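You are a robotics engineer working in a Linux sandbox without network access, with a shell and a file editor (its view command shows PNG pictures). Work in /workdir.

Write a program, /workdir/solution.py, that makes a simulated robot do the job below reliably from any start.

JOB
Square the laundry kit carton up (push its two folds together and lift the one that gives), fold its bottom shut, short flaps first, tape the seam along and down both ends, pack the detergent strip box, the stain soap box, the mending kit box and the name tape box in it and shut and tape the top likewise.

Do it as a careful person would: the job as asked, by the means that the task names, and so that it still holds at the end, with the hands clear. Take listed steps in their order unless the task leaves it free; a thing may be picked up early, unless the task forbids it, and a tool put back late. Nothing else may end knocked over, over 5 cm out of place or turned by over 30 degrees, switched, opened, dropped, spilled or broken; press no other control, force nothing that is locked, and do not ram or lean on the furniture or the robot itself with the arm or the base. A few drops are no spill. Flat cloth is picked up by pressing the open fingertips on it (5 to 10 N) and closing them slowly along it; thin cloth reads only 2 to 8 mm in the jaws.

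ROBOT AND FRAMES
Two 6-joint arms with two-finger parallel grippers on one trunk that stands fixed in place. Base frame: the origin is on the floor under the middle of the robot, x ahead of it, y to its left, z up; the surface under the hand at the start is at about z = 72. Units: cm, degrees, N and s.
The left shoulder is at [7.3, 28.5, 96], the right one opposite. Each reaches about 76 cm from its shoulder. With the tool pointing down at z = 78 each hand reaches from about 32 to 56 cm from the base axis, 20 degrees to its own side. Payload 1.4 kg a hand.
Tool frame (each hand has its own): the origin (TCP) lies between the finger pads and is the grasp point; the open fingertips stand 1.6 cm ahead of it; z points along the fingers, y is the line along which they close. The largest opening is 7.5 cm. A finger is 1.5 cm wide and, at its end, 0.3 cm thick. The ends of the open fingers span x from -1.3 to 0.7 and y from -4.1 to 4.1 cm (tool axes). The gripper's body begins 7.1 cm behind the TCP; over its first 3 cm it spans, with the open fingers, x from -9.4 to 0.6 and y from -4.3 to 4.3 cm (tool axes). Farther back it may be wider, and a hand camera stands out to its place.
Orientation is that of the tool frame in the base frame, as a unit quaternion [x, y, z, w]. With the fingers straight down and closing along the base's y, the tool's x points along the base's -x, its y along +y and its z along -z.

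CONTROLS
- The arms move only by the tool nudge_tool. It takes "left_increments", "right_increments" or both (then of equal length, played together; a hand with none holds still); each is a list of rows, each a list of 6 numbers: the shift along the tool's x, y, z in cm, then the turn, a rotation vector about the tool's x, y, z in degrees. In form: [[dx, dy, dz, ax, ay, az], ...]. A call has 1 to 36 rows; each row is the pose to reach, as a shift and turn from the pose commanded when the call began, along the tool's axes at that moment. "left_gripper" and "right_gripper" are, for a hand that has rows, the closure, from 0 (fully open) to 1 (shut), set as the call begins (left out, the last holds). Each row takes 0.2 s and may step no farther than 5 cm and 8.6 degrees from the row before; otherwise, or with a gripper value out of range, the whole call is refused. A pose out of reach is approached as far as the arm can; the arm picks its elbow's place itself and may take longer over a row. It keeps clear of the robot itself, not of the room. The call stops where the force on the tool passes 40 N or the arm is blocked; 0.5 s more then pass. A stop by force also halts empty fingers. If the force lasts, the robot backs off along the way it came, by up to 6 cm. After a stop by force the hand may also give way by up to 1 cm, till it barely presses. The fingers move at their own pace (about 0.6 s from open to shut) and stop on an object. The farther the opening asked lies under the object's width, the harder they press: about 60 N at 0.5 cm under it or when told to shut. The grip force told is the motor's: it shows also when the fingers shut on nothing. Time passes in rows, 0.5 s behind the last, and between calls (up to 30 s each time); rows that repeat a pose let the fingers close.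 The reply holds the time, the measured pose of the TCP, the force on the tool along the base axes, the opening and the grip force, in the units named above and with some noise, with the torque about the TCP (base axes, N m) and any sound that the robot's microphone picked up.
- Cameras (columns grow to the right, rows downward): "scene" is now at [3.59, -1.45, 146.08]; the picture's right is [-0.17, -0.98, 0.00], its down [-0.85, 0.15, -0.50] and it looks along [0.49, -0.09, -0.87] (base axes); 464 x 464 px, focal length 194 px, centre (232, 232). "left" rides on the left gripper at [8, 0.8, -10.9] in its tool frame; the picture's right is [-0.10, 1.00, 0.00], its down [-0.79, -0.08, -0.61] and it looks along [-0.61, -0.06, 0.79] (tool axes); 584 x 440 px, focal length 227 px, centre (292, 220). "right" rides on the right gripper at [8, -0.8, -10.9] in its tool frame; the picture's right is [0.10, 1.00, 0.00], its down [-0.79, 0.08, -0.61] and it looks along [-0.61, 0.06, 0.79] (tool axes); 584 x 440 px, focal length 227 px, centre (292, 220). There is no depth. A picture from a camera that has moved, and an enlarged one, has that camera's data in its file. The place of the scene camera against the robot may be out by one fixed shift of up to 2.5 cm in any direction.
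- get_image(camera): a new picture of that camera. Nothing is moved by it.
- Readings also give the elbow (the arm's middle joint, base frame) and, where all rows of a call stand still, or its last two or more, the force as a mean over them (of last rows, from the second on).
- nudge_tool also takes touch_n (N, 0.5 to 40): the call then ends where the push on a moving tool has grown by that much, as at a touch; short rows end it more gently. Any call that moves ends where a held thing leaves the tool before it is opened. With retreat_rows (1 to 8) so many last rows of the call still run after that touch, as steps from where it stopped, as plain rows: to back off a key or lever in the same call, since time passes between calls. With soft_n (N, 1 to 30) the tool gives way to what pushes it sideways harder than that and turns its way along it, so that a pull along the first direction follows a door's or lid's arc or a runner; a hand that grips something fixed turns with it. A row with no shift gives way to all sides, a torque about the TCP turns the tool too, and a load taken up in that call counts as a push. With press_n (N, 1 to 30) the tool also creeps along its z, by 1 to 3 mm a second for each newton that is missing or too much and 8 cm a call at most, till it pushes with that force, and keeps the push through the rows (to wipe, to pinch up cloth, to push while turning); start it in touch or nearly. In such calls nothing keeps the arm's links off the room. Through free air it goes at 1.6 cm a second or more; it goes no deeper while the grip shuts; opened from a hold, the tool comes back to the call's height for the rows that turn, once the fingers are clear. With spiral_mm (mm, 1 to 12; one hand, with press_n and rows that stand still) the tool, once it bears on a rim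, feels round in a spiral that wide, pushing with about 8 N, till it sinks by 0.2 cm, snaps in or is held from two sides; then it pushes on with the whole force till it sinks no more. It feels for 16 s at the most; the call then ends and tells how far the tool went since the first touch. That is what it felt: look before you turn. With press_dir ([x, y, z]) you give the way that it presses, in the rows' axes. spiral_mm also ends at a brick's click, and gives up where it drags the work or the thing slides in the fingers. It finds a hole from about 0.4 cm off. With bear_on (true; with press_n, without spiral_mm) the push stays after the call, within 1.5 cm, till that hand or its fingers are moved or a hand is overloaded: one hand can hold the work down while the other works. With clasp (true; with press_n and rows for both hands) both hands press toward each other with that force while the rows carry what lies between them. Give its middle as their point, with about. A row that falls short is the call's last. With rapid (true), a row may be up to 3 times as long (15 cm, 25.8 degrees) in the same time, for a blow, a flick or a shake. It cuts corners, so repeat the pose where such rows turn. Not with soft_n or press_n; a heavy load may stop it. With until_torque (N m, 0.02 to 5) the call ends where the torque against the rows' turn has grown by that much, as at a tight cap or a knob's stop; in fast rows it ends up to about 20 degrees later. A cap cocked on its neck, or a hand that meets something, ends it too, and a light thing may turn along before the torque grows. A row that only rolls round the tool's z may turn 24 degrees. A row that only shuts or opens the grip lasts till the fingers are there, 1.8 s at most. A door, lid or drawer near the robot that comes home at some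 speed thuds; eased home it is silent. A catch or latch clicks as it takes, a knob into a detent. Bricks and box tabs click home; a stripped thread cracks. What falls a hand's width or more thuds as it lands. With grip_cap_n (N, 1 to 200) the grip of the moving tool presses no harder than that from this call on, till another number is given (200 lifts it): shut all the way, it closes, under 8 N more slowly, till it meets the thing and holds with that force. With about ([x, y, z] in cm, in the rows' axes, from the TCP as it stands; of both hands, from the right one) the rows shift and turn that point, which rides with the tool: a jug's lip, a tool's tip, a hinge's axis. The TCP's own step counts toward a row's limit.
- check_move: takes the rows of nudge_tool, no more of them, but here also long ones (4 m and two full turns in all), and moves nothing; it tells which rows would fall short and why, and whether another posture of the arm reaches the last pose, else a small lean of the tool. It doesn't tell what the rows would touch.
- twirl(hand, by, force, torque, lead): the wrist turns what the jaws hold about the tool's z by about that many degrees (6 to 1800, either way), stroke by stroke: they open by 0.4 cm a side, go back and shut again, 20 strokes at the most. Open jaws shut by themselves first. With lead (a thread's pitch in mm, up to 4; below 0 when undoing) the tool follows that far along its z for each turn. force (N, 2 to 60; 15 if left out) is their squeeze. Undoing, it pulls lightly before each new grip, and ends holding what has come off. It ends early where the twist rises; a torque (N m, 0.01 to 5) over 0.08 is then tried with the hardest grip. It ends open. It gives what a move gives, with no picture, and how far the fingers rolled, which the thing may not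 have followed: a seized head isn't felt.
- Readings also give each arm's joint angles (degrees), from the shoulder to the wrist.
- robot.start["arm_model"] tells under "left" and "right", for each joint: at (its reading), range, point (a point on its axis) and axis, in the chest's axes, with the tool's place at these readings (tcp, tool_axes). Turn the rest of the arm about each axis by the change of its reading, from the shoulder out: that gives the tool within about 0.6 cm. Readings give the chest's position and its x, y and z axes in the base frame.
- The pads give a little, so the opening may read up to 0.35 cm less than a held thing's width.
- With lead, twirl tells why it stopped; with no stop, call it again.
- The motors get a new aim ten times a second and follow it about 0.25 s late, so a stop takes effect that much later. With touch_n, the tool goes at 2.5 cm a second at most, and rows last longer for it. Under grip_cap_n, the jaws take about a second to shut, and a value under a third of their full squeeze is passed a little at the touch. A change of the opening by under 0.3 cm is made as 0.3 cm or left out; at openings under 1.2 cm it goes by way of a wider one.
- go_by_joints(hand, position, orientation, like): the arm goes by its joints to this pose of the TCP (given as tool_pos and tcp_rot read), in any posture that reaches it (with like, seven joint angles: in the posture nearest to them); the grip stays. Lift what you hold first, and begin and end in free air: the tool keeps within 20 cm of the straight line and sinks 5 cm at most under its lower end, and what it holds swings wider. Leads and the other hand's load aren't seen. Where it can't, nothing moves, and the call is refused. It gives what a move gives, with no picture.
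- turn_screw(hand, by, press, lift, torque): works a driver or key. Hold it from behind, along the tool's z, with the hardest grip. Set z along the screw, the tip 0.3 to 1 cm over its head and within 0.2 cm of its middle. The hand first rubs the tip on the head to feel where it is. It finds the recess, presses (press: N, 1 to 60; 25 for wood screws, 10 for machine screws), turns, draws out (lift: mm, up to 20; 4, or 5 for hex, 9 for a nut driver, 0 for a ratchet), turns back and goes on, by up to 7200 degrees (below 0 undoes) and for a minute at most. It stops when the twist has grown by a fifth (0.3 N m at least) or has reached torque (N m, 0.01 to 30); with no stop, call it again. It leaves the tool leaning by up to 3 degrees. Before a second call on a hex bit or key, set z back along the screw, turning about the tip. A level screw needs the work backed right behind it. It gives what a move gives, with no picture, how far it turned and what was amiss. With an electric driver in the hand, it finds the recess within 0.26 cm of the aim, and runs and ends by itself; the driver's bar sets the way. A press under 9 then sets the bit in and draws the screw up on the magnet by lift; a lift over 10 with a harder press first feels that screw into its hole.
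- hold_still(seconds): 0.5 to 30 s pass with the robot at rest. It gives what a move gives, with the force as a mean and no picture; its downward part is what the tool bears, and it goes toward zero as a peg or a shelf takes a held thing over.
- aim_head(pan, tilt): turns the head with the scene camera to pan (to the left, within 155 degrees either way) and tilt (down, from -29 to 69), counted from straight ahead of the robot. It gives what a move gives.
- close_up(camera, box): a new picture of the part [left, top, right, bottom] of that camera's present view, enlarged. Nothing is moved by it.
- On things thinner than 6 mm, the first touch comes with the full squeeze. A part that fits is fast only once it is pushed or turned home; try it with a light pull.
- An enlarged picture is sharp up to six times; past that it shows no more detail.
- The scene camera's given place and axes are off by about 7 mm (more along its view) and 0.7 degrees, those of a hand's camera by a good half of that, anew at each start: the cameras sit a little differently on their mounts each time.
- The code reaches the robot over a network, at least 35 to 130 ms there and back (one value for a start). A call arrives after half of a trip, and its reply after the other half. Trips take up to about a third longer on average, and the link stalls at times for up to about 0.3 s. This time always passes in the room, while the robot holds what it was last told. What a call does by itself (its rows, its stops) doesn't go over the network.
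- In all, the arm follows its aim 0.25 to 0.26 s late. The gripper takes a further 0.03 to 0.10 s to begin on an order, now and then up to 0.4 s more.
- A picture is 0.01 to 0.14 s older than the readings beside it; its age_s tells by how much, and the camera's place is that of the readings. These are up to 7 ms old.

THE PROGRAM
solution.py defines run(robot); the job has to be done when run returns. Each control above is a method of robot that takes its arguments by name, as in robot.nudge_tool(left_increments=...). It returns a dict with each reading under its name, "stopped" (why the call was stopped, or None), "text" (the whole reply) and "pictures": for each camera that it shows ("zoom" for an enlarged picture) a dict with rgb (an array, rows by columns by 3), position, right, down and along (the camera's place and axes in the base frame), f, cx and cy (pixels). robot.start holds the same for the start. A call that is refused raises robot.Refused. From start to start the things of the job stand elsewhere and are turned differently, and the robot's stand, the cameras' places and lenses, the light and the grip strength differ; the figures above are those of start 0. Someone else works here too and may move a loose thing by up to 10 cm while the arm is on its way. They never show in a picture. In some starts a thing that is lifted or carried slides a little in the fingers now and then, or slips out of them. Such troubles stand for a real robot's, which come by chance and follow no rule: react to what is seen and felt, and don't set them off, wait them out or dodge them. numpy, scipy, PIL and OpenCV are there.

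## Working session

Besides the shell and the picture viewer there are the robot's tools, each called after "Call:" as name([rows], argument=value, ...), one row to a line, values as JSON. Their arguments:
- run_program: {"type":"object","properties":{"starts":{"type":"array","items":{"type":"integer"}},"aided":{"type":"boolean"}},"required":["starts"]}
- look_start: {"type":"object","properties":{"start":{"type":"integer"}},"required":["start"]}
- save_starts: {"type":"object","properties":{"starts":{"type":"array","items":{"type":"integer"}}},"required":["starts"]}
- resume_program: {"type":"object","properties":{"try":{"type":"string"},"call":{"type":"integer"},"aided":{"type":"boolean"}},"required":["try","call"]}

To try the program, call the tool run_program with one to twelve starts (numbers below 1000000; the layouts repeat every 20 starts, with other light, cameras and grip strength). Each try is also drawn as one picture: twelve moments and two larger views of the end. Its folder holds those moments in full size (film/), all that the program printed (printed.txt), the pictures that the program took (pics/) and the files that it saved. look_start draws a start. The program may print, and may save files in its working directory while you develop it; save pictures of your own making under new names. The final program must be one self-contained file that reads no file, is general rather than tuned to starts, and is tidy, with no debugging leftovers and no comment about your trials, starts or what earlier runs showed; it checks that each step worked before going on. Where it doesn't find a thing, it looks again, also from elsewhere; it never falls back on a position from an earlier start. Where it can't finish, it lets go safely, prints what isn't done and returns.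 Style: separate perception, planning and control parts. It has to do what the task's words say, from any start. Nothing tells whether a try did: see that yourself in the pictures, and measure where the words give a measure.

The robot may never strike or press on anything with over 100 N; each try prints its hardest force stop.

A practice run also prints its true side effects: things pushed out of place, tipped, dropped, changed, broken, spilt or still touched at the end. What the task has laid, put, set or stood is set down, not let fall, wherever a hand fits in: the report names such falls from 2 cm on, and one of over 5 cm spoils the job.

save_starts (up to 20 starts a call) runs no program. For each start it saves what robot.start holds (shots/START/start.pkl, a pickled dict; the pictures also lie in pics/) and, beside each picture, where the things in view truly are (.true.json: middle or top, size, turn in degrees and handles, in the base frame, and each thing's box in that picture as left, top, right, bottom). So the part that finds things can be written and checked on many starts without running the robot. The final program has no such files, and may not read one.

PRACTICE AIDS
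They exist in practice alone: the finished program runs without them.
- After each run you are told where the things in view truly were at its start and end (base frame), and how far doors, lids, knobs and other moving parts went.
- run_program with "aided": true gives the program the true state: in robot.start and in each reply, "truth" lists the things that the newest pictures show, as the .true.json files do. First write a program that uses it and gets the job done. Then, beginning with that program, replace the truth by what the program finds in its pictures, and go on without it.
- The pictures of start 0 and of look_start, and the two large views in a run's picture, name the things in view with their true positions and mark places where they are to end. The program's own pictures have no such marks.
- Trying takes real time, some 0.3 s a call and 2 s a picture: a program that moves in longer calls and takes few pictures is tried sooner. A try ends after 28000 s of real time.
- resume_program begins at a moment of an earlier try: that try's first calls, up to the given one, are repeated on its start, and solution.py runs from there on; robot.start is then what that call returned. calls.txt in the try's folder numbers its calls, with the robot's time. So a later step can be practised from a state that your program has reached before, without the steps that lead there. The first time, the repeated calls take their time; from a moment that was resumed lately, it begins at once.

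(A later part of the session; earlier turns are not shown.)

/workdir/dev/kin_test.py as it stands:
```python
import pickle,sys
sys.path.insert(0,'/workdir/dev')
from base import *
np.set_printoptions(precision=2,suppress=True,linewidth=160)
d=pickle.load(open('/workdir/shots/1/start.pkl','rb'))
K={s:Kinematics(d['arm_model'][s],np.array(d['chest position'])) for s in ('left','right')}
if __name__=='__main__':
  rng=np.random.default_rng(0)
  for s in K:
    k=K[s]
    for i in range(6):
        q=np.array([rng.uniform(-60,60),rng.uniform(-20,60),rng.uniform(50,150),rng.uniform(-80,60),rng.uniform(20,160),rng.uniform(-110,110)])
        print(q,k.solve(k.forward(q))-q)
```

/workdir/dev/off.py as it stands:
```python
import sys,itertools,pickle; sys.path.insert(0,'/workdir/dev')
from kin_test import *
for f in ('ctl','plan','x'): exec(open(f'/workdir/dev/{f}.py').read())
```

```bash
cd /workdir; cat lib/g_square.py lib/h_turn.py lib/dbg.py lib/x3.py
```

```text
# ======================================================================================
# Skills
# ======================================================================================

class Squaring(Cell):
    """Opening the flat carton into a square tube."""
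    FACE = np.array([-0.3, 0.95, -0.6])

    def square_up(self):
        for attempt in range(7):
            if self.carton['spread'] < 60 and not self.raise_fold(26 + 2 * min(attempt, 3)):
                self.find_tube(self.carton, 10, 15)
                continue
            self.overfold(min(3 + 9 * attempt, 30))
            if self.carton['spread'] > 86 - attempt:
                return
        raise Failed('the carton is not squared up')

    def floor_wall(self):
        """A frame under the wall that the tube lies on, x along the tube and y to the left."""
        return self.carton.foot @ pose(rot(Z, -90), [7.5 * cos(self.carton['spread']), 0, 0])

    def find_tube(self, expected, span, turn):
        self.carton = expected
        floor = self.floor_wall()[:3, 3]
        views = self.watch(expected)
        tubes = [self.tube_on(floor, expected['yaw'], spread) for spread in (2, 20, 40, 60, 76, 90, 104)]
        tubes = [search(tube, views, (span, 4), turn, 1.6)[0] for tube in tubes]
        best = max(tubes, key=lambda tube: quality(tube, views, 0.8))
        best = scan(fitted(best, views, 2, 4)[0], 'spread', best['spread'] + np.arange(-8, 9, 2), views)
        self.carton, rating = fitted(best.changed(spread=max(best['spread'], 2)), views, 1, 2, spread=4)
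        if rating < 0.5:
            self.find_carton(best, spread=10)

    @staticmethod
    def tube_on(floor, yaw, spread):
        x, y, _ = floor - rot(Z, yaw) @ X * 7.5 * cos(spread)
        return Carton(x, y, yaw, 'lying', spread=spread)

    def raise_fold(self, push):
        """Push the folds together and lift the right one till the walls stand; False if it did not give."""
        B = self.floor_wall()
        inward, standing = B[:3, 1], self.tube_on(B[:3, 3], self.carton['yaw'], 90)
        drift = min(0.0, apply(inv(B), self.board.foot[:3, 3])[1] + 1.5)

        def left(yaw, lean, tilt, y=11.3, z=0.0, force=0.0, down=0.0):
            T = B @ tip_at(rot(X, -tilt) @ tool_down(yaw, lean), [0, y, z])
            return self.left.kin.straining(T, -force * inward - down * Z)

        def right(yaw, lean, angle=0.0, radius=15.3, z=0.0, force=0.0):
            R = rot(X, 12 - 0.05 * angle) @ tool_down(yaw, lean + 0.1 * angle)
            T = B @ tip_at(R, [0, -11 - radius * cos(angle), z + radius * sin(angle)])
            return self.right.kin.straining(T, force * inward)

        l = self.plan('left', variants((0, 12), (10, 0, 20, 30), (30, 35)), lambda *c: [left(*c), left(*c, 12.3, 5)],
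                      but=self.loose(), touch=[Block(*standing.bounds())], least=-1.5)
        r = self.plan('right', variants((0, -12, -25), (15, 8, 0, -6)), lambda *c: [right(*c, 0, 16.5), right(*c), right(*c, 90, 14)],
                      but=[self.carton], least=-1.5)
        finger = placed(left(*l, 13.5), hand_balls(0))
        if any(Block(*packet.bounds()).distance(finger) < 0.3 for packet in self.packets.values()):
            self.go('left', left(*l[:2], 4, 10.5, 7), 0.0)
            self.move(left=[left(*l[:2], 4, y, z) for y, z in ((10.5, 1.6), (13, 1.4), (16.5, 1.2), (12.3, 3))], speed=5)
            self.move(left=left(*l, 12.3, 5))
        self.go_both(left(*l, 12.3, 5), right(*r, 0, 16.5, 5), 0.0)
        self.servo(left(*l, 12.3, 2), right(*r, 0, 16.5, 2), tries=2, speed=8)
        floors = []
        for side, arm in self.arms.items():
            self.move(**{side: shifted(arm.aim, -4 * Z)}, speed=2, touch_n=8)
            floors.append(max(arm.tip[2] - BOARD_Z, -0.8))
        zl, zr = floors
        if max(floors) > 1.0:
            self.move(*(shifted(arm.pose, 6 * Z) for arm in self.arms.values()), speed=8)
            return False
        self.move(left(*l, 12.3, zl, 0, 2), right(*r, 0, 16.5, zr + 0.2), speed=3, hold=1)
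        self.move(left(*l, 11.3, zl, 3, 3), right(*r, 0, 15.3, zr + 0.3, 3), speed=3, hold=1)
        for force, lift in ((10, 0.3), (push, 0.3), (push, 2.7)):
            stopped = self.move(left(*l, 11.3, zl, force, 3), right(*r, 0, 15.3, zr + lift, force), speed=4 if lift < 1 else 2, hold=1)
            if stopped or min(self.left.force @ inward, -self.right.force @ inward) < 0.5 * force:
                self.move(*(shifted(arm.pose, 7 * Z + arm.way * inward) for arm in self.arms.values()), speed=8)
                return False
        arc = ((18, 15.2, 14), (28, 15, 10), (40, 14.6, 7), (55, 14.2, 4), (70, 14, 2), (85, 13.5, 1))
        self.move([left(*l, 11.3, zl, max(force, 2), 3) for *_, force in arc],
                  [right(*r, angle, radius, zr + 0.2, force) for angle, radius, force in arc], speed=5)
        self.move([left(*l, 11.3 + y, zl + 0.7, 3) for y in (0, drift)],
                  [shifted(self.right.aim, y * inward) for y in (0, drift)], speed=4)
        self.carton = self.tube_on(apply(B, [0, drift, 0]), self.carton['yaw'], 85)
        self.left.busy = True
        return True

    def overfold(self, seconds, angle=146):
        """Lean the walls past the square, so that they spring back to it."""
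        B = self.floor_wall()

        def right(yaw, lean, tilt, a, radius=14.3):
            R = rot(X, -tilt) @ tool_down(yaw, lean)
            return B @ tip_at(R, [0, -10.8 - radius * cos(a), radius * sin(a)], self.FACE)

        r = self.plan('right', variants((0, 15, -15), (28, 20, 36, 12), (25, 18, 10)),
                      lambda *c: [right(*c, a) for a in (70, 102, angle)], but=self.loose(), least=-1.5)
        if self.left.busy:
            self.left.busy = False
            self.move(right=right(*r, 102, 14.6), speed=4, spin=20)
            self.move(left=[shifted(self.left.aim, apply(B, v) - B[:3, 3]) for v in ([0, 3, 3], [0, 18, 13])], speed=10)
        else:
            self.go('right', right(*r, 62, 19), 0.0)
            self.move(right=[right(*r, 72, 14.8), right(*r, 102, 14.6)], speed=6)
        self.make_way('left', self.right.kin.balls(self.right.kin.solve(np.array([right(*r, a) for a in (110, angle)]))), 4)
        self.move(right=[right(*r, a) for a in (112, 125, angle)], speed=5)
        self.servo(right=right(*r, angle), tries=1, speed=3)
        self.wait(seconds)
        self.move(right=[right(*r, a, 14.5) for a in (125, 110, 95, 85)] + [right(*r[:2], 10, 70, 17)], speed=6)
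        self.move(right=shifted(self.right.aim, 5 * Z - 4 * B[:3, 1]))
        self.find_tube(self.tube_on(B[:3, 3], self.carton['yaw'], 90), 8, 10)


class Pinch:
    """One of two fingertips that carry the carton between them.

    `stages` lists the carton's motion so far and the hand's turn (a rotation vector), which it follows in part."""

    def __init__(self, arm, point, normal, stages, height):
        self.arm, self.point, self.normal, self.stages, self.height = arm, point, normal, stages, height
        self.toward = heading(-stages[len(stages) // 2][0][:3, :3] @ normal)
        self.azimuth = heading(point - [*arm.kin.base, 0])

    def pose(self, yaw, lean, veer, share, stage=0, out=0.0, up=0.0, force=0.0):
        motion, turn = self.stages[stage]
        normal = motion[:3, :3] @ self.normal
        R = spun(share * turn) @ leant(self.azimuth + yaw, lean, self.toward + veer)
        T = tip_at(R, apply(motion, self.point) + normal * (bulge(R, -normal, self.height) + out) + up * Z)
        return self.arm.kin.straining(T, -force * normal) if force else T

    def task(self, shares, veers=(0, 30, -30)):
        options, last = [], len(self.stages) - 1
        for cost, choice in variants((0, 30, -30, 60, -60, 90, -90), (28, 38, 18, 50), veers, shares):
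            poses = [self.pose(*choice, k) for k in (0, last)]
            off = [(apply(T, TIP) - apply(self.stages[k][0], self.point)) for T, k in zip(poses, (0, last))]
            options.append((0.5 * cost + 1.5 * max(0.0, np.linalg.norm(off, axis=1).max() - 0.9), choice))
        return options, lambda *c: [self.pose(*c, 0, 2.5, self.height + 3), *(self.pose(*c, k) for k in range(0, last + 1, 2)),
                                    self.pose(*c, last, 2.5, self.height + 3)]


class Turning(Squaring):
    """Moving the carton about, standing it up and turning it over."""

    def clearance(self, carton):
        """How far a carton would be from the other things, the platform and from overhanging the board."""
        T, half = carton.bounds()
        grid = np.array(list(itertools.product(np.linspace(-1, 1, 7), np.linspace(-1, 1, 7), (-0.95, -0.3, 0.4, 1))))
        balls = np.column_stack([apply(T, grid * half), np.zeros(len(grid))])
        over = np.abs(apply(inv(self.board.foot), balls[:, :3])[:, 0]).max() - 16.5
        return min(4.0 - over, *(obstacle.distance(balls) for obstacle in [PLATFORM, *self.obstacles([self.carton])]))

    def pinches(self, points, normal, stages, height):
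        """Both hands' pinches on two opposite points; `normal` points out at the first one."""
        way = 1 if (stages[len(stages) // 2][0][:3, :3] @ normal) @ self.leftward(points.mean(0)) > 0 else -1
        return [Pinch(arm, point, sign * normal, stages, height)
                for arm, point, sign in zip(self.arms.values(), points[::way], (way, -way))]

    def leftward(self, point):
        """The direction in which two hands best face each other across a point."""
        return unit(unit([*(self.left.kin.base - point[:2]), 0]) - unit([*(self.right.kin.base - point[:2]), 0]))

    def carry(self, pinches, choices, squeeze):
        """Close two fingertips on the carton, take it through their stages and let go."""
        def poses(*where):
            return [pinch.pose(*choice, *where) for pinch, choice in zip(pinches, choices)]

        last, rise = len(pinches[0].stages) - 1, pinches[0].height + 3
        self.go_both(*poses(0, 2.5, rise), 0.0)
        self.move(*poses(0, 2.5), speed=10)
        self.servo(*poses(0, 0.8), tries=1, speed=6)
        self.move(*poses(0, 0, 0, squeeze), speed=4, hold=1)
        ways = zip(*(poses(k, 0, 0, squeeze) for k in range(1, last + 1)))
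        stopped = self.move(*map(list, ways), speed=6, spin=22, hold=2)
        if stopped:
            away = unit(self.left.tip - self.right.tip)
            self.move(*([shifted(arm.pose, 3 * arm.way * away + up * Z) for up in (0, rise)] for arm in self.arms.values()), speed=8)
        else:
            self.move(*poses(last, 1.5), speed=4)
            self.move(*map(list, zip(poses(last, 2.5), poses(last, 2.5, rise))), speed=12)

    def plan_shift(self, start, goal):
        """The room left, the pinches and their options that slide and spin the carton from start to goal."""
        turn, plans = goal['yaw'] - start['yaw'], []
        stages = [(level(*(start.foot[:2, 3] * (1 - s) + goal.foot[:2, 3] * s), start['yaw'] + turn * s, BOARD_Z) @ inv(start.foot),
                   Z * turn * (s - 0.5)) for s in np.linspace(0, 1, 7)]
        top = start.bounds()[1][2] * 2
        for axis in (0,) if start.stance == 'lying' else (0, 1):
            normal = start.foot[:3, axis]
            if abs(stages[3][0][:3, :3] @ normal @ self.leftward(goal.foot[:3, 3])) > 0.45:
                points = start.foot[:3, 3] + (top - 3) * Z + np.outer((1, -1), normal * HALF[axis])
                pinches = self.pinches(points, normal, stages, 3.0)
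                left, *choices = self.rank_both(*(pinch.task((0.6, 0.9, 0.3)) for pinch in pinches), but=[self.carton])
                plans.append((left, pinches, choices))
        return max(plans, key=lambda plan: plan[0], default=(-99, None, None))

    def shift_to(self, goal, within=(2.0, 8.0)):
        """Slide and spin the carton to a goal, stage by stage; the goal's yaw tells the whole turn."""
        for _ in range(6):
            start = self.carton
            turn, way = goal['yaw'] - start['yaw'], goal.foot[:2, 3] - start.foot[:2, 3]
            if np.linalg.norm(way) < within[0] and abs(turn) < within[1]:
                return
            whole = 1 / math.ceil(max(abs(turn), 1) / 100)
            for share in (whole, 0.7 * whole, 0.45 * whole):
                step = goal.changed(**{**start.values, 'x': goal['x'], 'y': goal['y'], 'yaw': start['yaw'] + share * turn})
                left, pinches, choices = self.plan_shift(start, step)
                if left > 0:
                    break
            else:
                raise Failed('the hands cannot shift the carton')
            self.carry(pinches, choices, 4.0)
            self.find_carton(step, 5, 20)
        raise Failed('the carton does not get to its place')

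    @staticmethod
    def raising(lying, goal, along, veer, roll):
        """Tool poses that take the roof's flap at the tube's near end and stand the tube up on its far end."""
        start = level(lying['x'], lying['y'], lying['yaw'] - 90, BOARD_Z + HALF[1])
        turn = wrapped(goal['yaw'] - lying['yaw'], 180)
        z, y = rot(Z, veer) @ X, Z * roll
        grip = pose(np.column_stack([np.cross(y, z), y, z]), [-WALL - FLAP + 2.7, along, HALF[1] - PLY])
        bent = start @ turned(grip, Y, 20, grip[:3, 3])
        poses = [shifted(bent, -5.5 * start[:3, 0] + 3 * Z), shifted(bent, 1.3 * Z)]
        for s in np.linspace(0, 1, 6):
            angle = 20 + 70 * s
            height = (WALL + FLAP) * sin(angle) + HALF[1] * cos(angle) + 1.2
            x, y = start[:2, 3] * (1 - s) + goal.foot[:2, 3] * s
            poses.append(level(x, y, lying['yaw'] - 90 + turn * s, BOARD_Z + height) @ pose(rot(Y, angle)) @ grip)
        return poses

    def plan_raising(self, lying, goal):
        """The room left, the hand and its poses for standing a lying carton up at a goal."""
        drop, plans = 0 if goal.stance == 'stilts' else FLAP - PLY, []

        def way(*choice):
            poses = self.raising(lying, goal, *choice)
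            poses[2:] = [shifted(T, -Z * drop * sin(20 + 14 * k)) for k, T in enumerate(poses[2:])]
            return poses + [shifted(poses[-1], 4 * Z)]

        for side, arm in self.arms.items():
            options = variants(np.array([3, 0, 5.5, -3]) * arm.way, np.array([35, 20, 50, 0, -20]) * arm.way, (1, -1))
            merit, left, choice, _ = self.ranked(side, options, way, 5.0, but=[self.carton])[0]
            plans.append((merit, left, side, way(*choice)))
        return max(plans, key=lambda plan: plan[0])

    def stand_up(self, goal):
        """Take the lying tube by the roof's near flap and stand it on its far end."""
        _, left, side, poses = self.plan_raising(self.carton, goal)
        if left < -0.5:
            raise Failed('no hand can stand the carton up')
        arm = self.arms[side]
        self.make_way(self.other(side).side, np.vstack([arm.kin.balls(arm.kin.solve(np.array(poses)), OPEN).reshape(-1, 4),
                                                        [[*(goal.foot[:3, 3] + 16 * Z), 17]]]))
        self.go(side, poses[0], 6.0)
        self.move(**{side: poses[1]}, speed=8)
        self.move(**{side: poses[1]}, grip={side: 0.0}, hold=4)
        self.move(**{side: poses[2:-1]}, speed=8, spin=25, hold=1)
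        self.move(**{side: shifted(arm.aim, -3.5 * Z)}, speed=2, touch_n=4)
        self.move(**{side: arm.aim}, grip={side: 4.0}, hold=3)
        self.move(**{side: shifted(arm.aim, 7 * Z)}, speed=10)
        self.find_carton(goal, 6, 20)


# ---- development aids (not part of the final program)
import pickle, time
np.set_printoptions(precision=2, suppress=True, linewidth=170)
_call, _play = Rig.call, Rig.play
Rig.n = 0; Rig.VERBOSE = False
def call(self, name, **kw):
    self.n += 1
    r = _call(self, name, **kw)
    self.truth = {t['name'].replace('laundry kit carton', 'c'): t for t in r.get('truth') or []} or getattr(self, 'truth', {})
    return r
def play(self, rows, grip, options):
    for side, way in rows.items():
        k = self.arms[side].kin; q = k.solve(np.array(way)); m = k.margin(q)
        if m.min() < 1: print('!! limit', side, q[m.argmin()])
    why = _play(self, rows, grip, options)
    if self.VERBOSE or (why and 'touch_n' not in options):
        s = f"#{self.n} t={self.reply['t']}"
        for side in rows:
            a = self.arms[side]
            F = inv(getattr(self, 'ref', np.eye(4))); pt = getattr(self, 'point', {}).get(side, TIP); f = lambda v: ','.join(f'{x:.1f}' for x in v)
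            s += f" {side[0].upper()} p={f(apply(F @ a.pose, pt))} c={f(apply(F @ a.aim, pt))} F={','.join(f'{x:.0f}' for x in F[:3, :3] @ a.force)}" + (f" w={a.width}" if a.width > .1 else '')
        s += ''.join(f" {n.split()[1][0].upper()}{n.split()[2][0]}={t['now']:.0f}" for n, t in sorted(self.truth.items()) if 'now' in t and (n == 'c left wall' and abs(t['now'] - 90) > 4 or n.endswith('flap') and abs(t['now']) > 3 and abs(t['now'] - 90) > 2))
        print(s, self.reply.get('heard', ''), ('STOP ' + why[:90]) if why else '')
    return why
Rig.call, Rig.play = call, play
_view_of = Cell.view_of
def view_of(self, camera, picture):
    v = _view_of(self, camera, picture); v.n = self.n
    name = f'v{self.n:03d}{camera[0]}'
    cv2.imwrite(name + '.png', v.rgb[..., ::-1])
    pickle.dump(dict(pic={k: x for k, x in picture.items() if k != 'rgb'}, T=v.T, clear=np.packbits(v.clear), cam=camera, truth=getattr(self, 'truth', {}), board=self.board and self.board.values,
                     carton=self.carton and (self.carton.values, self.carton.stance), posture=getattr(v, 'posture', None), tag=getattr(self, 'tag', '')), open(name + '.pkl', 'wb'))
    return v
Cell.view_of = view_of
SKIP = ('robot', 'lenses', 'reply', 'saved')
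def flat(o):
    if isinstance(o, (Shape, Arm, Kinematics)): return ('obj', type(o).__name__, flat(o.__dict__))
    if isinstance(o, dict): return {k: flat(v) for k, v in o.items()}
    return o
def unflat(o):
    if isinstance(o, tuple) and len(o) == 3 and isinstance(o[0], str) and o[0] == 'obj':
        x = object.__new__(globals()[o[1]]); x.__dict__.update(unflat(o[2])); return x
    if isinstance(o, dict): return {k: unflat(v) for k, v in o.items()}
    return o
def mark(self, tag=''):
    self.saved = getattr(self, 'saved', {})
    self.saved[self.n] = pickle.dumps(flat({k: v for k, v in self.__dict__.items() if k not in SKIP + ('left', 'right')}))
    pickle.dump(self.saved, open('state.pkl', 'wb'))
def resumed(cls, robot, run, n):
    import glob
    d = glob.glob(f'/workdir/runs/{run}*')[0]
    class R: start = pickle.load(open(f'/workdir/shots/1/start.pkl', 'rb'))
    g = cls(R); g.robot = robot; g.saved = pickle.load(open(d + '/state.pkl', 'rb'))
    g.__dict__.update(unflat(pickle.loads(g.saved[n]))); g.left, g.right = g.arms['left'], g.arms['right']
    if 'left_tool_pos' in robot.start: g.reply = robot.start
    return g
Cell.mark = mark
def true_frame(g):
    loc = {'front': [0, 0, -7.67], 'back': [0, 0, 7.67], 'left': [0, 11.15, 0], 'right': [0, -11.15, 0]}
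    a, b = [], []
    for n, t in g.truth.items():
        w = n.split()
        if n == 'c': a.append(loc['front']); b.append(t['centre'])
        elif w[0] == 'c' and w[-1] == 'wall': a.append(loc[w[1]]); b.append(t['centre'])
        elif w[0] == 'c' and w[-1] == 'flap':
            h = (5.05 if w[1] in ('front', 'back') else 4.65) * (1 if w[2] == 'top' else -1)
            a.append(np.add(loc[w[1]], [h, 0, 0])); b.append(t['pivot'])
    if len(a) < 3 or abs(g.truth.get('c left wall', {'now': 90})['now'] - 90) > 20: return None
    a, b = np.array(a, float), np.array(b, float)
    R = Rotation.align_vectors(b - b.mean(0), a - a.mean(0))[0].as_matrix()
    return pose(R, b.mean(0) - R @ a.mean(0))
def show(g, tag=''):
    C = true_frame(g); s = f"#{g.n} t={g.reply['t']:.0f} {tag}"
    if C is not None:
        s += f" true{C[:3, 3].round(1)} seam{wrapped(heading(C[:3, 1]), 180):.0f} top{C[:3, 0].round(2)}"
    for n, t in sorted(g.truth.items()):
        w = n.split()
        if 'now' in t and (n in ('c left wall', 'c right wall') or (w[-1] == 'flap' and abs(t['now']) > 1.5)): s += f" {w[1][0].upper()}{w[2][0]}={t['now']:.0f}"
    if g.carton: s += f" | {g.carton.frame[:3, 3].round(1)} {wrapped(g.carton['yaw'], 180):.0f} " + ' '.join(f'{k}={v:.0f}' for k, v in list(g.carton.values.items())[3:] if abs(v) > 1.5 and v != 90)
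    print(s)
Cell.show = show
_fitted = fitted
def fitted(shape, views, *a, **k):
    r = _fitted(shape, views, *a, **k)
    if r[1] < 0.62 or Rig.VERBOSE: print('  fit', getattr(shape, 'name', type(shape).__name__)[:6], round(r[1], 2), len(views))
    return r
_ranked, _choose_pair = Cell.ranked, choose_pair
def plan(self, side, options, way, least=-0.5, **limits):
    _, left, choice, _ = self.ranked(side, options, way, **limits)[0]
    if left < 1 or Rig.VERBOSE: print('  plan', way.__qualname__.split('.')[1], side, round(left, 1), choice)
    if left < least: raise Failed(f'the {side} arm has no room for its next move')
    return choice
def choose_pair(*a, **k):
    r = _choose_pair(*a, **k)
    if r[0] < 1 or Rig.VERBOSE: print('  pair', round(r[0], 1), r[1:])
    return r
Cell.plan = plan
def steps(g, *names):
    for name in names:
        try: (getattr(g, name) if isinstance(name, str) else name)()
        except Failed as e: print('FAILED', e); g.show(); return False
        g.show(name if isinstance(name, str) else ''); g.mark()
    return True
def run(robot):
    g=Squaring(robot); Rig.VERBOSE=False
    steps(g,'survey','square_up')
```

```bash
cd /workdir; ls dev; wc -l dev/*; cat dev/fl.py dev/tp.py; cat dry.py off.py
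```

```text
base.py
camerr.py
ctl.py
e1.py
e10.py
e11.py
e12.py
e13.py
e14.py
e15.py
e16.py
e17.py
e18.py
e19.py
e2.py
e20.py
e21.py
e22.py
e23.py
e24.py
e25.py
e26.py
e3.py
e4.py
e5.py
e6.py
e7.py
e8.py
e9.py
fl.py
kin_test.py
off.py
plan.py
rect.py
s_flip.py
s_half.py
s_hold.py
s_obs.py
s_p2.py
s_pinch.py
s_short.py
s_stage.py
s_stiff.py
s_tape.py
s_tape2.py
sq.py
tools.py
tp.py
x.py
y.py
  143 dev/base.py
   26 dev/camerr.py
  239 dev/ctl.py
   28 dev/e1.py
   27 dev/e10.py
   23 dev/e11.py
   16 dev/e12.py
   18 dev/e13.py
   14 dev/e14.py
   23 dev/e15.py
   19 dev/e16.py
    7 dev/e17.py
   16 dev/e18.py
   13 dev/e19.py
   39 dev/e2.py
   24 dev/e20.py
   28 dev/e21.py
   14 dev/e22.py
   20 dev/e23.py
   19 dev/e24.py
   18 dev/e25.py
   22 dev/e26.py
   28 dev/e3.py
   12 dev/e4.py
   35 dev/e5.py
   32 dev/e6.py
   18 dev/e7.py
   35 dev/e8.py
   31 dev/e9.py
  120 dev/fl.py
   13 dev/kin_test.py
    3 dev/off.py
   94 dev/plan.py
   21 dev/rect.py
   22 dev/s_flip.py
   32 dev/s_half.py
   22 dev/s_hold.py
    9 dev/s_obs.py
    9 dev/s_p2.py
   30 dev/s_pinch.py
   27 dev/s_short.py
    6 dev/s_stage.py
   18 dev/s_stiff.py
   27 dev/s_tape.py
   27 dev/s_tape2.py
   26 dev/sq.py
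   28 dev/tools.py
   29 dev/tp.py
   78 dev/x.py
   60 dev/y.py
 1688 total

def spin_tube(g, goal):
    """Yaw the lying tube by pushing on two corners of its roof."""
    R=g.right; L=g.left
    C=true_carton(g); c=C[:2,3]; y0=yaw_of(C)
    at=lambda a: pose(rot(Z,a),[*c,72.9])
    def lp(a,out=0,z=13.2): return tip_at(tool_down(-30+(a-y0)*.45,25),apply(at(a),[12.75+1.6+out,7,z]))
    def rp(a,out=0,z=13.2): return tip_at(tool_down(20+(a-y0)*.45,22),apply(at(a),[-12.75-1.4-out,-7,z]))
    g.travel(left=lp(y0,2,20),right=rp(y0,2,20),grip={'left':1,'right':1})
    g.move(left=[lp(y0,2),lp(y0)],right=[rp(y0,2),rp(y0)],speed=8); show(g,'touch')
    A=np.linspace(y0,goal,8)[1:]
    g.move(left=[lp(a) for a in A],right=[rp(a) for a in A],speed=8); show(g,'spun')
    g.move(left=[lp(goal,3),lp(goal,3,21)],right=[rp(goal,3),rp(goal,3,21)],speed=12)
    g.mark('spun')

def stand_up(g, W):
    R=g.right; L=g.left
    C=true_carton(g); y0=yaw_of(C); C=pose(rot(Z,y0),[*C[:2,3],72.9+7.85])
    G=roof_pinch(3,-35,1,0,2.5); G0=roof_pinch(3,-35,1,20,2.5)
    g.travel(left=pose(tool_down(-10,20),[30,35,100]),right=shifted(C@G0,-5*C[:3,0]+3*Z),grip={'right':0})
    g.move(right=shifted(C@G0,1.8*Z),speed=8)
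    g.move(right=R.aim,grip={'right':1},hold=3); show(g,f'pinched {R.width}')
    y1=yaw_of(W)
    way=[]
    for a in (20,35,50,65,78,90):
        s=(a-20)/70; h=12.75*math.sin(math.radians(a))+7.85*math.cos(math.radians(a))+(1.0 if a<90 else 1.5)
        way.append(pose(rot(Z,y0+(y1-y0)*s)@rot(Y,a),[*(C[:2,3]*(1-s)+W[:2,3]*s),72.9+h])@G)
    g.move(right=way[:3],speed=8,spin=25); show(g,'50')
    g.move(right=way[3:],speed=8,spin=25); show(g,'90')
    g.move(right=shifted(R.aim,-3*Z),speed=2,touch_n=4); show(g,'down')
    g.move(right=R.aim,grip={'right':0.3},hold=2)
    g.move(right=shifted(R.aim,6*Z)@pose(rot(Y,0))); show(g,'stood')
    g.mark('stood')

def standing(g):
    C=true_carton(g); a=C[:3,1]*np.sign(C[0,1])
    return pose(rot(Z,math.degrees(math.atan2(a[1],a[0]))),[*C[:2,3],72.9]), C[2,3]+5.05-72.9

def fold_short(g,S,H,hold=8):
    R=g.right; L=g.left
    def tip(k,phi,r,up=0):
        lean=np.interp(phi,[0,90,140],[42,27,24]); s,c=math.sin(math.radians(phi)),math.cos(math.radians(phi))
        Rm=tool_down(-72 if k>0 else 72,lean)
        return S@tip_at(Rm,[k*(11.15-r*s+.7*c),0,H-.4+r*c+.5*s+up])
    g.travel(left=tip(1,-22,6,5),right=tip(-1,-22,6,5),grip={'left':1,'right':1})
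    P=[(-22,6),(0,5.5),(20,5.5),(45,5.5),(70,5.5),(90,5.5)]
    g.move(left=[tip(1,*p) for p in P[:4]],right=[tip(-1,*p) for p in P[:4]],speed=5); show(g,'45')
    g.move(left=[tip(1,*p) for p in P[4:]],right=[tip(-1,*p) for p in P[4:]],speed=5); show(g,'90')
    P=[(110,5.5),(125,5.8),(140,6)]
    g.move(left=[tip(1,*p) for p in P],right=[tip(-1,*p) for p in P],speed=4); show(g,'140')
    g.take(g.call('hold_still',seconds=hold))
    P=[(115,5.8),(90,5.5),(80,5.5,5),(80,5.5,10)]
    g.move(left=[tip(1,*p) for p in P],right=[tip(-1,*p) for p in P],speed=8); show(g,'off')
    g.mark('short')

def fold_long(g,S,H,hold=8):
    R=g.right; L=g.left
    def tip(k,phi,r,up=0):
        s,c=math.sin(math.radians(phi)),math.cos(math.radians(phi))
        return S@tip_at(tool_down(-k*65,45),[0,k*(7.67-r*s+.8*c),H+r*c+.7*s+up])
    g.move(left=[tip(1,-25,6,7),tip(1,-25,6)],right=[tip(-1,-25,6,7),tip(-1,-25,6)])
    for P in ([(0,5.5),(20,5.5),(45,5.3)],[(70,5),(88,5)],[(100,5)],[(112,5)]):
        g.move(left=[tip(1,*p) for p in P],right=[tip(-1,*p) for p in P],speed=4,touch_n=25); show(g,str(P[-1]))
        if R.force[2]>15: break
    g.take(g.call('hold_still',seconds=hold)); show(g,'held')
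    P=[(80,5),(50,5.5),(30,6,3)]
    g.move(left=[tip(1,*p) for p in P],right=[tip(-1,*p) for p in P],speed=6); show(g,'off')
    g.mark('long')

def crease_short(g,S,H,hold=20):
    park={1:S@pose(tool_down(-50,35),[0,20,30]),-1:S@pose(tool_down(40,35),[-3,-20,30])}
    for k,side in ((-1,'right'),(1,'left')):
        def tip(phi,r,up=0):
            s,c=math.sin(math.radians(phi)),math.cos(math.radians(phi))
            return S@tip_at(tool_down(-12*k,24 if k>0 else 16),[k*(11.15-r*s+.7*c),0,H-.4+r*c+.5*s+up])
        if k<0: g.move(left=park[1],right=tip(70,5.5,5))
        else: g.move(left=tip(70,5.5,5))
        for P in ([(70,5.5),(90,5.5),(110,5.5)],[(125,5.8)],[(138,6)],[(150,6)]):
            stop=g.move(**{side:[tip(*p) for p in P]},speed=4,touch_n=12); show(g,str(P[-1]))
            if stop: break
        g.take(g.call('hold_still',seconds=hold))
        g.move(**{side:[tip(115,5.8),tip(90,5.5),tip(80,5.5,5),tip(80,5.5,9),park[k]]},speed=10); show(g,'off')
    g.mark('creased')

def push_short(g,S,H,first=0):
    h0=H-.4
    def tip(k,A,h,t,lean,f):
        arm=g.left if k>0 else g.right
        return arm.kin.straining(S@tip_at(tool_down(-80*k if k>0 else 80,lean),[k*A,k*t,h0+h]),S[:3,:3]@[k*f,0,0],TIP)
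    def go(P,**k): return g.move(left=[tip(1,*p) for p in P],right=[tip(-1,*p) for p in P],**k)
    go([(6.4,7,1,30,0),(6.4,2.5,1,28,0),(6.4,0,2,25,0),(6.7,-2,3,22,1),(7.2,-3.6,3,19,2)],speed=5); show(g,'in')
    for p in ((8.2,-4.2,3.3,16,3),(8.9,-4.8,3.5,13,4),(9.3,-5.0,3.5,12,5)):
        go([p],speed=4,hold=1); show(g,str(p)); print([apply(inv(S)@a.pose,TIP)-[0,0,h0] for a in (g.left,g.right)])
    g.take(g.call('hold_still',seconds=20)); show(g,'held')
    go([(7.4,-3.3,3,19,1),(7,0,2,25,0),(7,4,1,30,0),(7,11,3,40,0)],speed=8); show(g,'off')
    g.mark('short')
    return min(t['now'] for n,t in things(g).items() if n in ('c left bottom flap','c right bottom flap'))

def shut_long(g,S,H):
    def tip(k,t,h,lean,fd=0):
        arm=g.left if k>0 else g.right
        return arm.kin.straining(S@tip_at(tool_down(-k*80,lean),[0,k*t,H+h]),[0,0,-fd],TIP)
    def go(P,**k): return g.move(left=[tip(1,*p) for p in P],right=[tip(-1,*p) for p in P],**k)
    go([(12,11,36),(11.5,6.3,28)])
    for p in ((9.3,6.1,26),(8.3,5.7,26),(7.3,5.3,28),(6.0,4.9,32),(4.6,4.2,38),(3.4,2.8,44)):
        ok=g.servo(tip(1,*p),tip(-1,*p),tries=2,within=.6,level=True,speed=4); show(g,f'{p} {ok} {g.n}')
    if min(things(g)[f'c {n} bottom flap']['now'] for n in ('front','back'))<40: return False
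    go([(2.9,.6,46,5)],speed=4); show(g,'90')
    go([(2.9,.3,46,12)],speed=4); show(g,'90')
    g.take(g.call('hold_still',seconds=20))
    go([(3.3,2.6,44),(5,6,44),(9,12,44)],speed=8); show(g,'off')
    g.mark('long'); return True

def fetch_gun(g,B):
    T=B@pose(None,[3.55,-32.25,0])@HOLD
    g.travel(right=shifted(T,[0,0,12]),grip={'right':0.3})
    g.move(right=T,speed=6,hold=3)
    g.move(right=T,grip={'right':1},hold=4)
    g.move(right=shifted(T,[0,0,20]),speed=8,hold=1); print('gun',g.right.width)
    g.mark('gun')

def taper(g, hold=REV):
    R=g.right
    S,H=standing(g); S=S if S[1,0]<0 else S@pose(rot(Z,180))
    top=H+.18; d=-S[:3,0]
    RT=apply(inv(hold),ROLLER); GT=apply(inv(hold),[-1,-1,2.9])
    def P(a,z,th,fa=0,fz=0,t=0):
        T=gun_at(apply(S,[a,t,top+z]),d,th,hold)
        T=R.kin.straining(T,4.7*Z,GT)
        return R.kin.straining(T,S[:3,:3]@[fa,0,fz],RT)
    def st(tag):
        p=apply(inv(S)@R.pose,RT)-[0,0,top]; u=(inv(S)@R.pose@inv(hold))[:3,0]; C=true_carton(g)
        f,tq=wrist_push(R,RT,[(4.7*Z,GT)])
        T=things(g); fl=[round(T[n]['now']) for n in ('c front bottom flap','c back bottom flap') if n in T]
        print(f"{tag} n={g.n} roller {p} th={math.degrees(math.atan2(-u[2],u[0])):.0f} C{apply(inv(S),C[:3,3])[:2].round(1)} tip{math.degrees((S[:3,:3].T@C[:3,0])[0]):.0f} {fl if min(fl+[90])<88 else ''} f{(S[:3,:3].T@f).round(1)} {g.reply.get('heard','')}")
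    return S,H,top,P,st


def wrist_push(arm, point, loads=()):
    """The force that the tool exerts at a point, from how far the three soft wrist joints trail their command."""
    q, aim = arm.kin.solve(arm.pose), arm.kin.solve(arm.aim)
    _, points, axes = arm.kin.chain(q)
    lever = lambda p: np.cross(axes[3:], apply(arm.pose, p) - points[3:]) / 100
    torques = (aim - q)[3:] * arm.kin.STIFFNESS[3:] - sum(lever(p) @ f for f, p in loads)
    J = lever(point)
    return np.linalg.solve(J.T @ J + 0.03 ** 2 * np.eye(3), J.T @ torques), torques

GUN = np.array([[-17.5,-2.45,2.9,1.9],[-14,-2.45,2.9,1.9],[-10.5,-2.45,2.9,1.9],[-6,-3.5,1,2.2],[11,-6,1.5,1.6],[11,-6,4.3,1.6],[5,-4,1.2,2.5],[5,-4,4.3,2.0],[9.5,-3,2.9,2]]+
               [[3*math.cos(a),3*math.sin(a),2.9,3.4] for a in np.radians(range(0,360,60))])
exec(open('/workdir/off.py').read())
for f in sorted(glob.glob('/workdir/lib/[g-m]_*.py')): exec(open(f).read())
def layout(s,cls):
    class R: start=pickle.load(open(f'/workdir/shots/{s}/start.pkl','rb'))
    T={}
    for k in (s,s+20):
      for f in glob.glob(f'/workdir/shots/{k}/pics/*.true.json'):
        j=json.load(open(f)); j=j if isinstance(j,list) else j.get('things',j)
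        for t in j: T[t['name']]=t
    g=cls(R); b=T['black work board']; g.board=Board(*b['centre'][:2],b['yaw']+90); g.margin=0
    g.gun=Gun(*apply(g.board.foot,[4.05,-32.05,0])[:2],g.board['yaw'])
    g.packets={n:Packet(*T[n]['centre'][:2],T[n]['yaw'],n) for n in Packet.KINDS if n in T}
    x,y,_=apply(g.board.foot,[-1,1,0]); g.carton=Carton(x,y,g.board['yaw']+90,'lying')
    return g
import pickle,sys,glob,json,time,os
for f in ('a_','b_','c_','d_','e_','f_'): exec(open(glob.glob(f'/workdir/lib/{f}*.py')[0]).read())
np.set_printoptions(precision=2,suppress=True,linewidth=170)
_d=pickle.load(open('/workdir/shots/1/start.pkl','rb'))
K={s:Kinematics(_d['arm_model'][s],np.array(_d['chest position'])) for s in ('left','right')}
def load(name):
    d=pickle.load(open(name+'.pkl','rb')); d['pic']['rgb']=cv2.imread(name+'.png')[...,::-1]
    v=View(d['pic'],(),d['T']); v.clear=np.unpackbits(d['clear'])[:v.clear.size].reshape(v.clear.shape); v.d=d; v.camera=d['cam']; v.posture=d['posture']; return v
def draw(v,shapes,T=None,scale=1):
    im=v.rgb.copy(); im[v.clear==0]=im[v.clear==0]//2+np.array([60,0,60],np.uint8); old=v.T
    im=cv2.resize(im,None,fx=scale,fy=scale,interpolation=cv2.INTER_CUBIC)
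    if T is not None: v.T=T
    for i,s in enumerate(shapes):
        l=Outline(s,v,shapes[:i]+shapes[i+1:])
        for p in l.pixels: cv2.circle(im,tuple(int(x) for x in ((p+.5)*scale-.5)*16),20,(0,255,0),-1,cv2.LINE_AA,4)
    v.T=old; return im
def sheet(ims,cols,out='/workdir/v/m.png'):
    h=max(i.shape[0] for i in ims); w=max(i.shape[1] for i in ims); M=np.zeros((h*((len(ims)+cols-1)//cols),w*cols,3),np.uint8)
    for j,i in enumerate(ims): M[h*(j//cols):h*(j//cols)+i.shape[0],w*(j%cols):w*(j%cols)+i.shape[1]]=i
    cv2.imwrite(out,M[...,::-1])
```

View /workdir/start0/pics/000_scene.png

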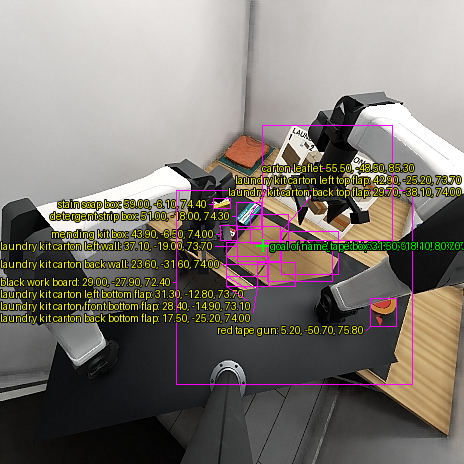

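```bash
cd /workdir; cat dev/y.py dev/s_tape2.py dev/s_stage.py dev/s_flip.py; sed -n 1,78p dev/x.py | grep -n "gun_at\|REV\|HOLD\|ROLLER" 
```

```text
SHUT = np.vstack([np.linspace([xa, ya * s, 1.6], [xb, yb * s, -7.1], 18) for s in (1, -1)
                  for xa, xb, ya, yb in ((0.7, 0.6, 0.3, 2.0), (-1.0, -9.4, 0.3, 2.8))])


def bulge(R, toward, height):
    """How far the shut fingers stand out beyond their tip, toward a wall that rises `height` above the tip."""
    p = (SHUT - TIP) @ R.T
    return float((p[p[:, 2] <= height] @ toward).max())


def poke(R, p, toward, height=2.5, gap_=0.0):
    return tip_at(R, np.asarray(p) - Z * height - toward * (bulge(R, toward, height) + gap_))


def spin_standing(g, c1, az1):
    S, H = standing(g); az0 = math.degrees(math.atan2(S[1, 0], S[0, 0])); c0 = S[:2, 3]
    az0 += 180 * round((az1 - az0) / 180); sense = np.sign(az1 - az0)
    n = max((X, -X, Y, -Y), key=lambda v: (rot(Z, (az0 + az1) / 2) @ v)[1])
    half = np.array([11.33, 7.85, 0]); w = np.cross(Z, n) * sense
    def at(k, o, s, out=0, up=0):
        A = pose(rot(Z, az0 + (az1 - az0) * s), [*(c0 * (1 - s) + np.array(c1) * s), 72.9])
        R = tool_down(o[0] + o[1] * s, o[2])
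        return shifted(poke(R, apply(A, k * (n * half + w * (half - 2.5)) + H * Z), -k * A[:3, :3] @ n, 3, out), up * Z)
    opts = lambda k: [(0.05 * abs(l - 40) + .02 * abs(y - 75), [at(k, (-k * y, dy, l), 0, 2, 9)] + [at(k, (-k * y, dy, l), s) for s in (0, .5, 1)] + [at(k, (-k * y, dy, l), 1, 3, 10)], (-k * y, dy, l)) for y in range(30, 101, 15) for dy in (-20, 0, 20) for l in (25, 40, 50)]
    sc, ol, orr = best_pair(g, opts(1), opts(-1)); print('plan', sc, ol, orr)
    hand = lambda k, *a: at(k, ol if k > 0 else orr, *a)
    g.move(left=hand(1, 0, 2, 9), right=hand(-1, 0, 2, 9), grip={'left': 1, 'right': 1})
    g.move(left=[hand(1, 0, 2), hand(1, 0)], right=[hand(-1, 0, 2), hand(-1, 0)], speed=8); show(g, 'touch')
    A = np.linspace(0, 1, 7)[1:]
    g.move(left=[hand(1, s) for s in A], right=[hand(-1, s) for s in A], speed=7, hold=1); show(g, 'spin')
    g.move(left=[hand(1, 1, 3), hand(1, 1, 3, 10)], right=[hand(-1, 1, 3), hand(-1, 1, 3, 10)], speed=12); show(g, 'spun')
    g.mark('spun')


REV = pose(tool_down(180, -10), [-9, -2.45, 2.3])


def stage_gun(g, G, G1):
    N = pose(tool_down(0, 10), [-9, -2.45, 2.3])
    T = G @ N
    g.travel(right=shifted(T, [0, 0, 12]), grip={'right': 0.3})
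    g.move(right=T, speed=6, hold=3)
    g.move(right=T, grip={'right': 1}, hold=4)
    way = [shifted(between(G, G1, s) @ N, 3.5 * Z) for s in np.linspace(0, 1, 8)]
    g.move(right=way + [shifted(G1 @ N, 1.5 * Z)], speed=10)
    g.move(right=shifted(G1 @ N, -1 * Z), speed=2, touch_n=4)
    g.move(right=g.right.aim, grip={'right': 0.3}, hold=3)
    g.move(right=shifted(g.right.aim, 14 * Z))
    print([t for t in g.reply['truth'] if 'gun' in t['name']])
    g.mark('staged')


def take_gun(g, G1):
    T = G1 @ REV
    g.travel(right=shifted(T, [0, 0, 12]), grip={'right': 0.3})
    g.move(right=T, speed=6, hold=3)
    g.move(right=T, grip={'right': 1}, hold=4)
    g.move(right=shifted(T, [0, 0, 20]), speed=8, hold=1); print('gun', g.right.width, g.right.q)
    g.mark('gun')
exec(open('/workdir/dev/off.py').read())
k=K['right']
PATH=((15,-5.5,80,0,0),(12.6,-5.5,80,-4,0),(13.5,1.5,76,0,0),(3,1.25,62,-2,-8),(-11,1.25,50,-2,-8),(-15,-1,45,0,0),(-13,-7.5,45,2,-2),(-14.5,-7.5,65,2,-2))
def score(S,hold,top,v=False):
    d=-S[:3,0]; RT=apply(inv(hold),ROLLER); GT=apply(inv(hold),[-1,-1,2.9]); worst=99
    load=np.column_stack([apply(inv(hold),[[-18,-2.45,2.9],[-12,-2.45,2.9],[0,0,2.9]]),[2,2,6]])
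    for a,z,th,fa,fz in PATH:
        T=gun_at(apply(S,[a,0,top+z]),d,th,hold)
        C=k.straining(k.straining(T,4.7*Z,GT),S[:3,:3]@[fa,0,fz],RT)
        q=k.solve(C)
        if q is None: return -99
        m=min(np.minimum(q-k.range[:,0],k.range[:,1]-q).min(),q[2]-25,(min(q[4],180-q[4])-12))
        b,_=body(k,T,2.2,load)
        if b is None: return -99
        m=min(m,(PLATFORM.distance(b)-1)*4,(MAST.distance(b)-1)*4)
        if v: print(top,a,z,th,q.round(0),round(m),round(PLATFORM.distance(b),1),round(MAST.distance(b),1),T[:3,3])
        worst=min(worst,m)
    return worst
if __name__=='__main__':
    for c in ((35,0),(41,0),(35,-10),(38,-10),(41,-10),(35,-18),(38,-18),(41,-18),(38,-25)):
        row=[]
        for az in (-120,-105,-90,-75,-60,-45,-30):
            S=pose(rot(Z,az),[*c,72.9])
            b=max((min(score(S,pose(tool_down(180,l),[-9,-2.45,2.3]),t) for t in (17.86,10.46)),l) for l in (-40,-30,-20,-10,0,15))
            row.append(f'{az}:{b[0]:.0f}({b[1]})')
        print(c,' '.join(row))
    for t in (17.86,10.46): score(pose(rot(Z,-75),[38,-15,72.9]),pose(tool_down(180,-20),[-9,-2.45,2.3]),t,True)
exec(open('/workdir/dev/off.py').read())
k=K['right']
for c in ((42,-38),(42,-45),(36,-45),(30,-50)):
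  for az in (45,60,75,90,105):
    G=pose(rot(Z,az),[*c,72.9])
    print(c,az,[ (k.solve(G@pose(tool_down(y,l),[-9,-2.45,2.3])).round(0), round(room_left(k,G@pose(tool_down(y,l),[-9,-2.45,2.3]),5),1)) for y,l in ((0,10),(180,-10))])
import sys; sys.path.insert(0,'/workdir/dev')
from kin_test import *
exec(open('/workdir/dev/plan.py').read())
import itertools
def clasp(side,s,pitch):
    inward=Y*(-1 if side=='left' else 1)
    p=rot(Y,pitch)@X
    z=inward*np.sin(np.radians(s))+p*np.cos(np.radians(s))
    R=axes_zx(z,inward)
    return pose(R,-inward*11.3+Z*1.8-R@[0.7,0,1.6])
for cx,cy,yaw in [(33,0,0),(37,0,0),(40,3,0),(44,0,0),(37,-6,0),(37,-12,0),(42,-12,0),(34,-19,0),(34,-19,-20),(38,-12,-20),(40,-12,20)]:
    out=[]
    for s,p0 in itertools.product(range(25,86,7),range(-10,50,6)):
        m=[]
        for side in ('left','right'):
          mm=99
          for a,z in ((0,7.85),(0,12),(30,15.8),(60,15.8),(90,15),(90,12.75)):
            C=pose(rot(Z,yaw)@rot(Y,a),[cx,cy,72.9+z])
            mm=min(mm,room_left(K[side],C@clasp(side,s,p0),7.5))
          m.append(round(mm,1))
        out.append((min(m),s,p0,m))
    out.sort(reverse=True); print((cx,cy,yaw),[(o[1],o[2],float(o[0])) for o in out[:6]])
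2:HOLD = pose(tool_down(0, 25), [-9, -2.45, 2.3])
3:ROLLER = np.array([11, -6.0, 2.9])
6:def gun_at(p, d, theta, hold=HOLD):
12:    return pose(R, np.asarray(p, float) - R @ ROLLER) @ hold
```

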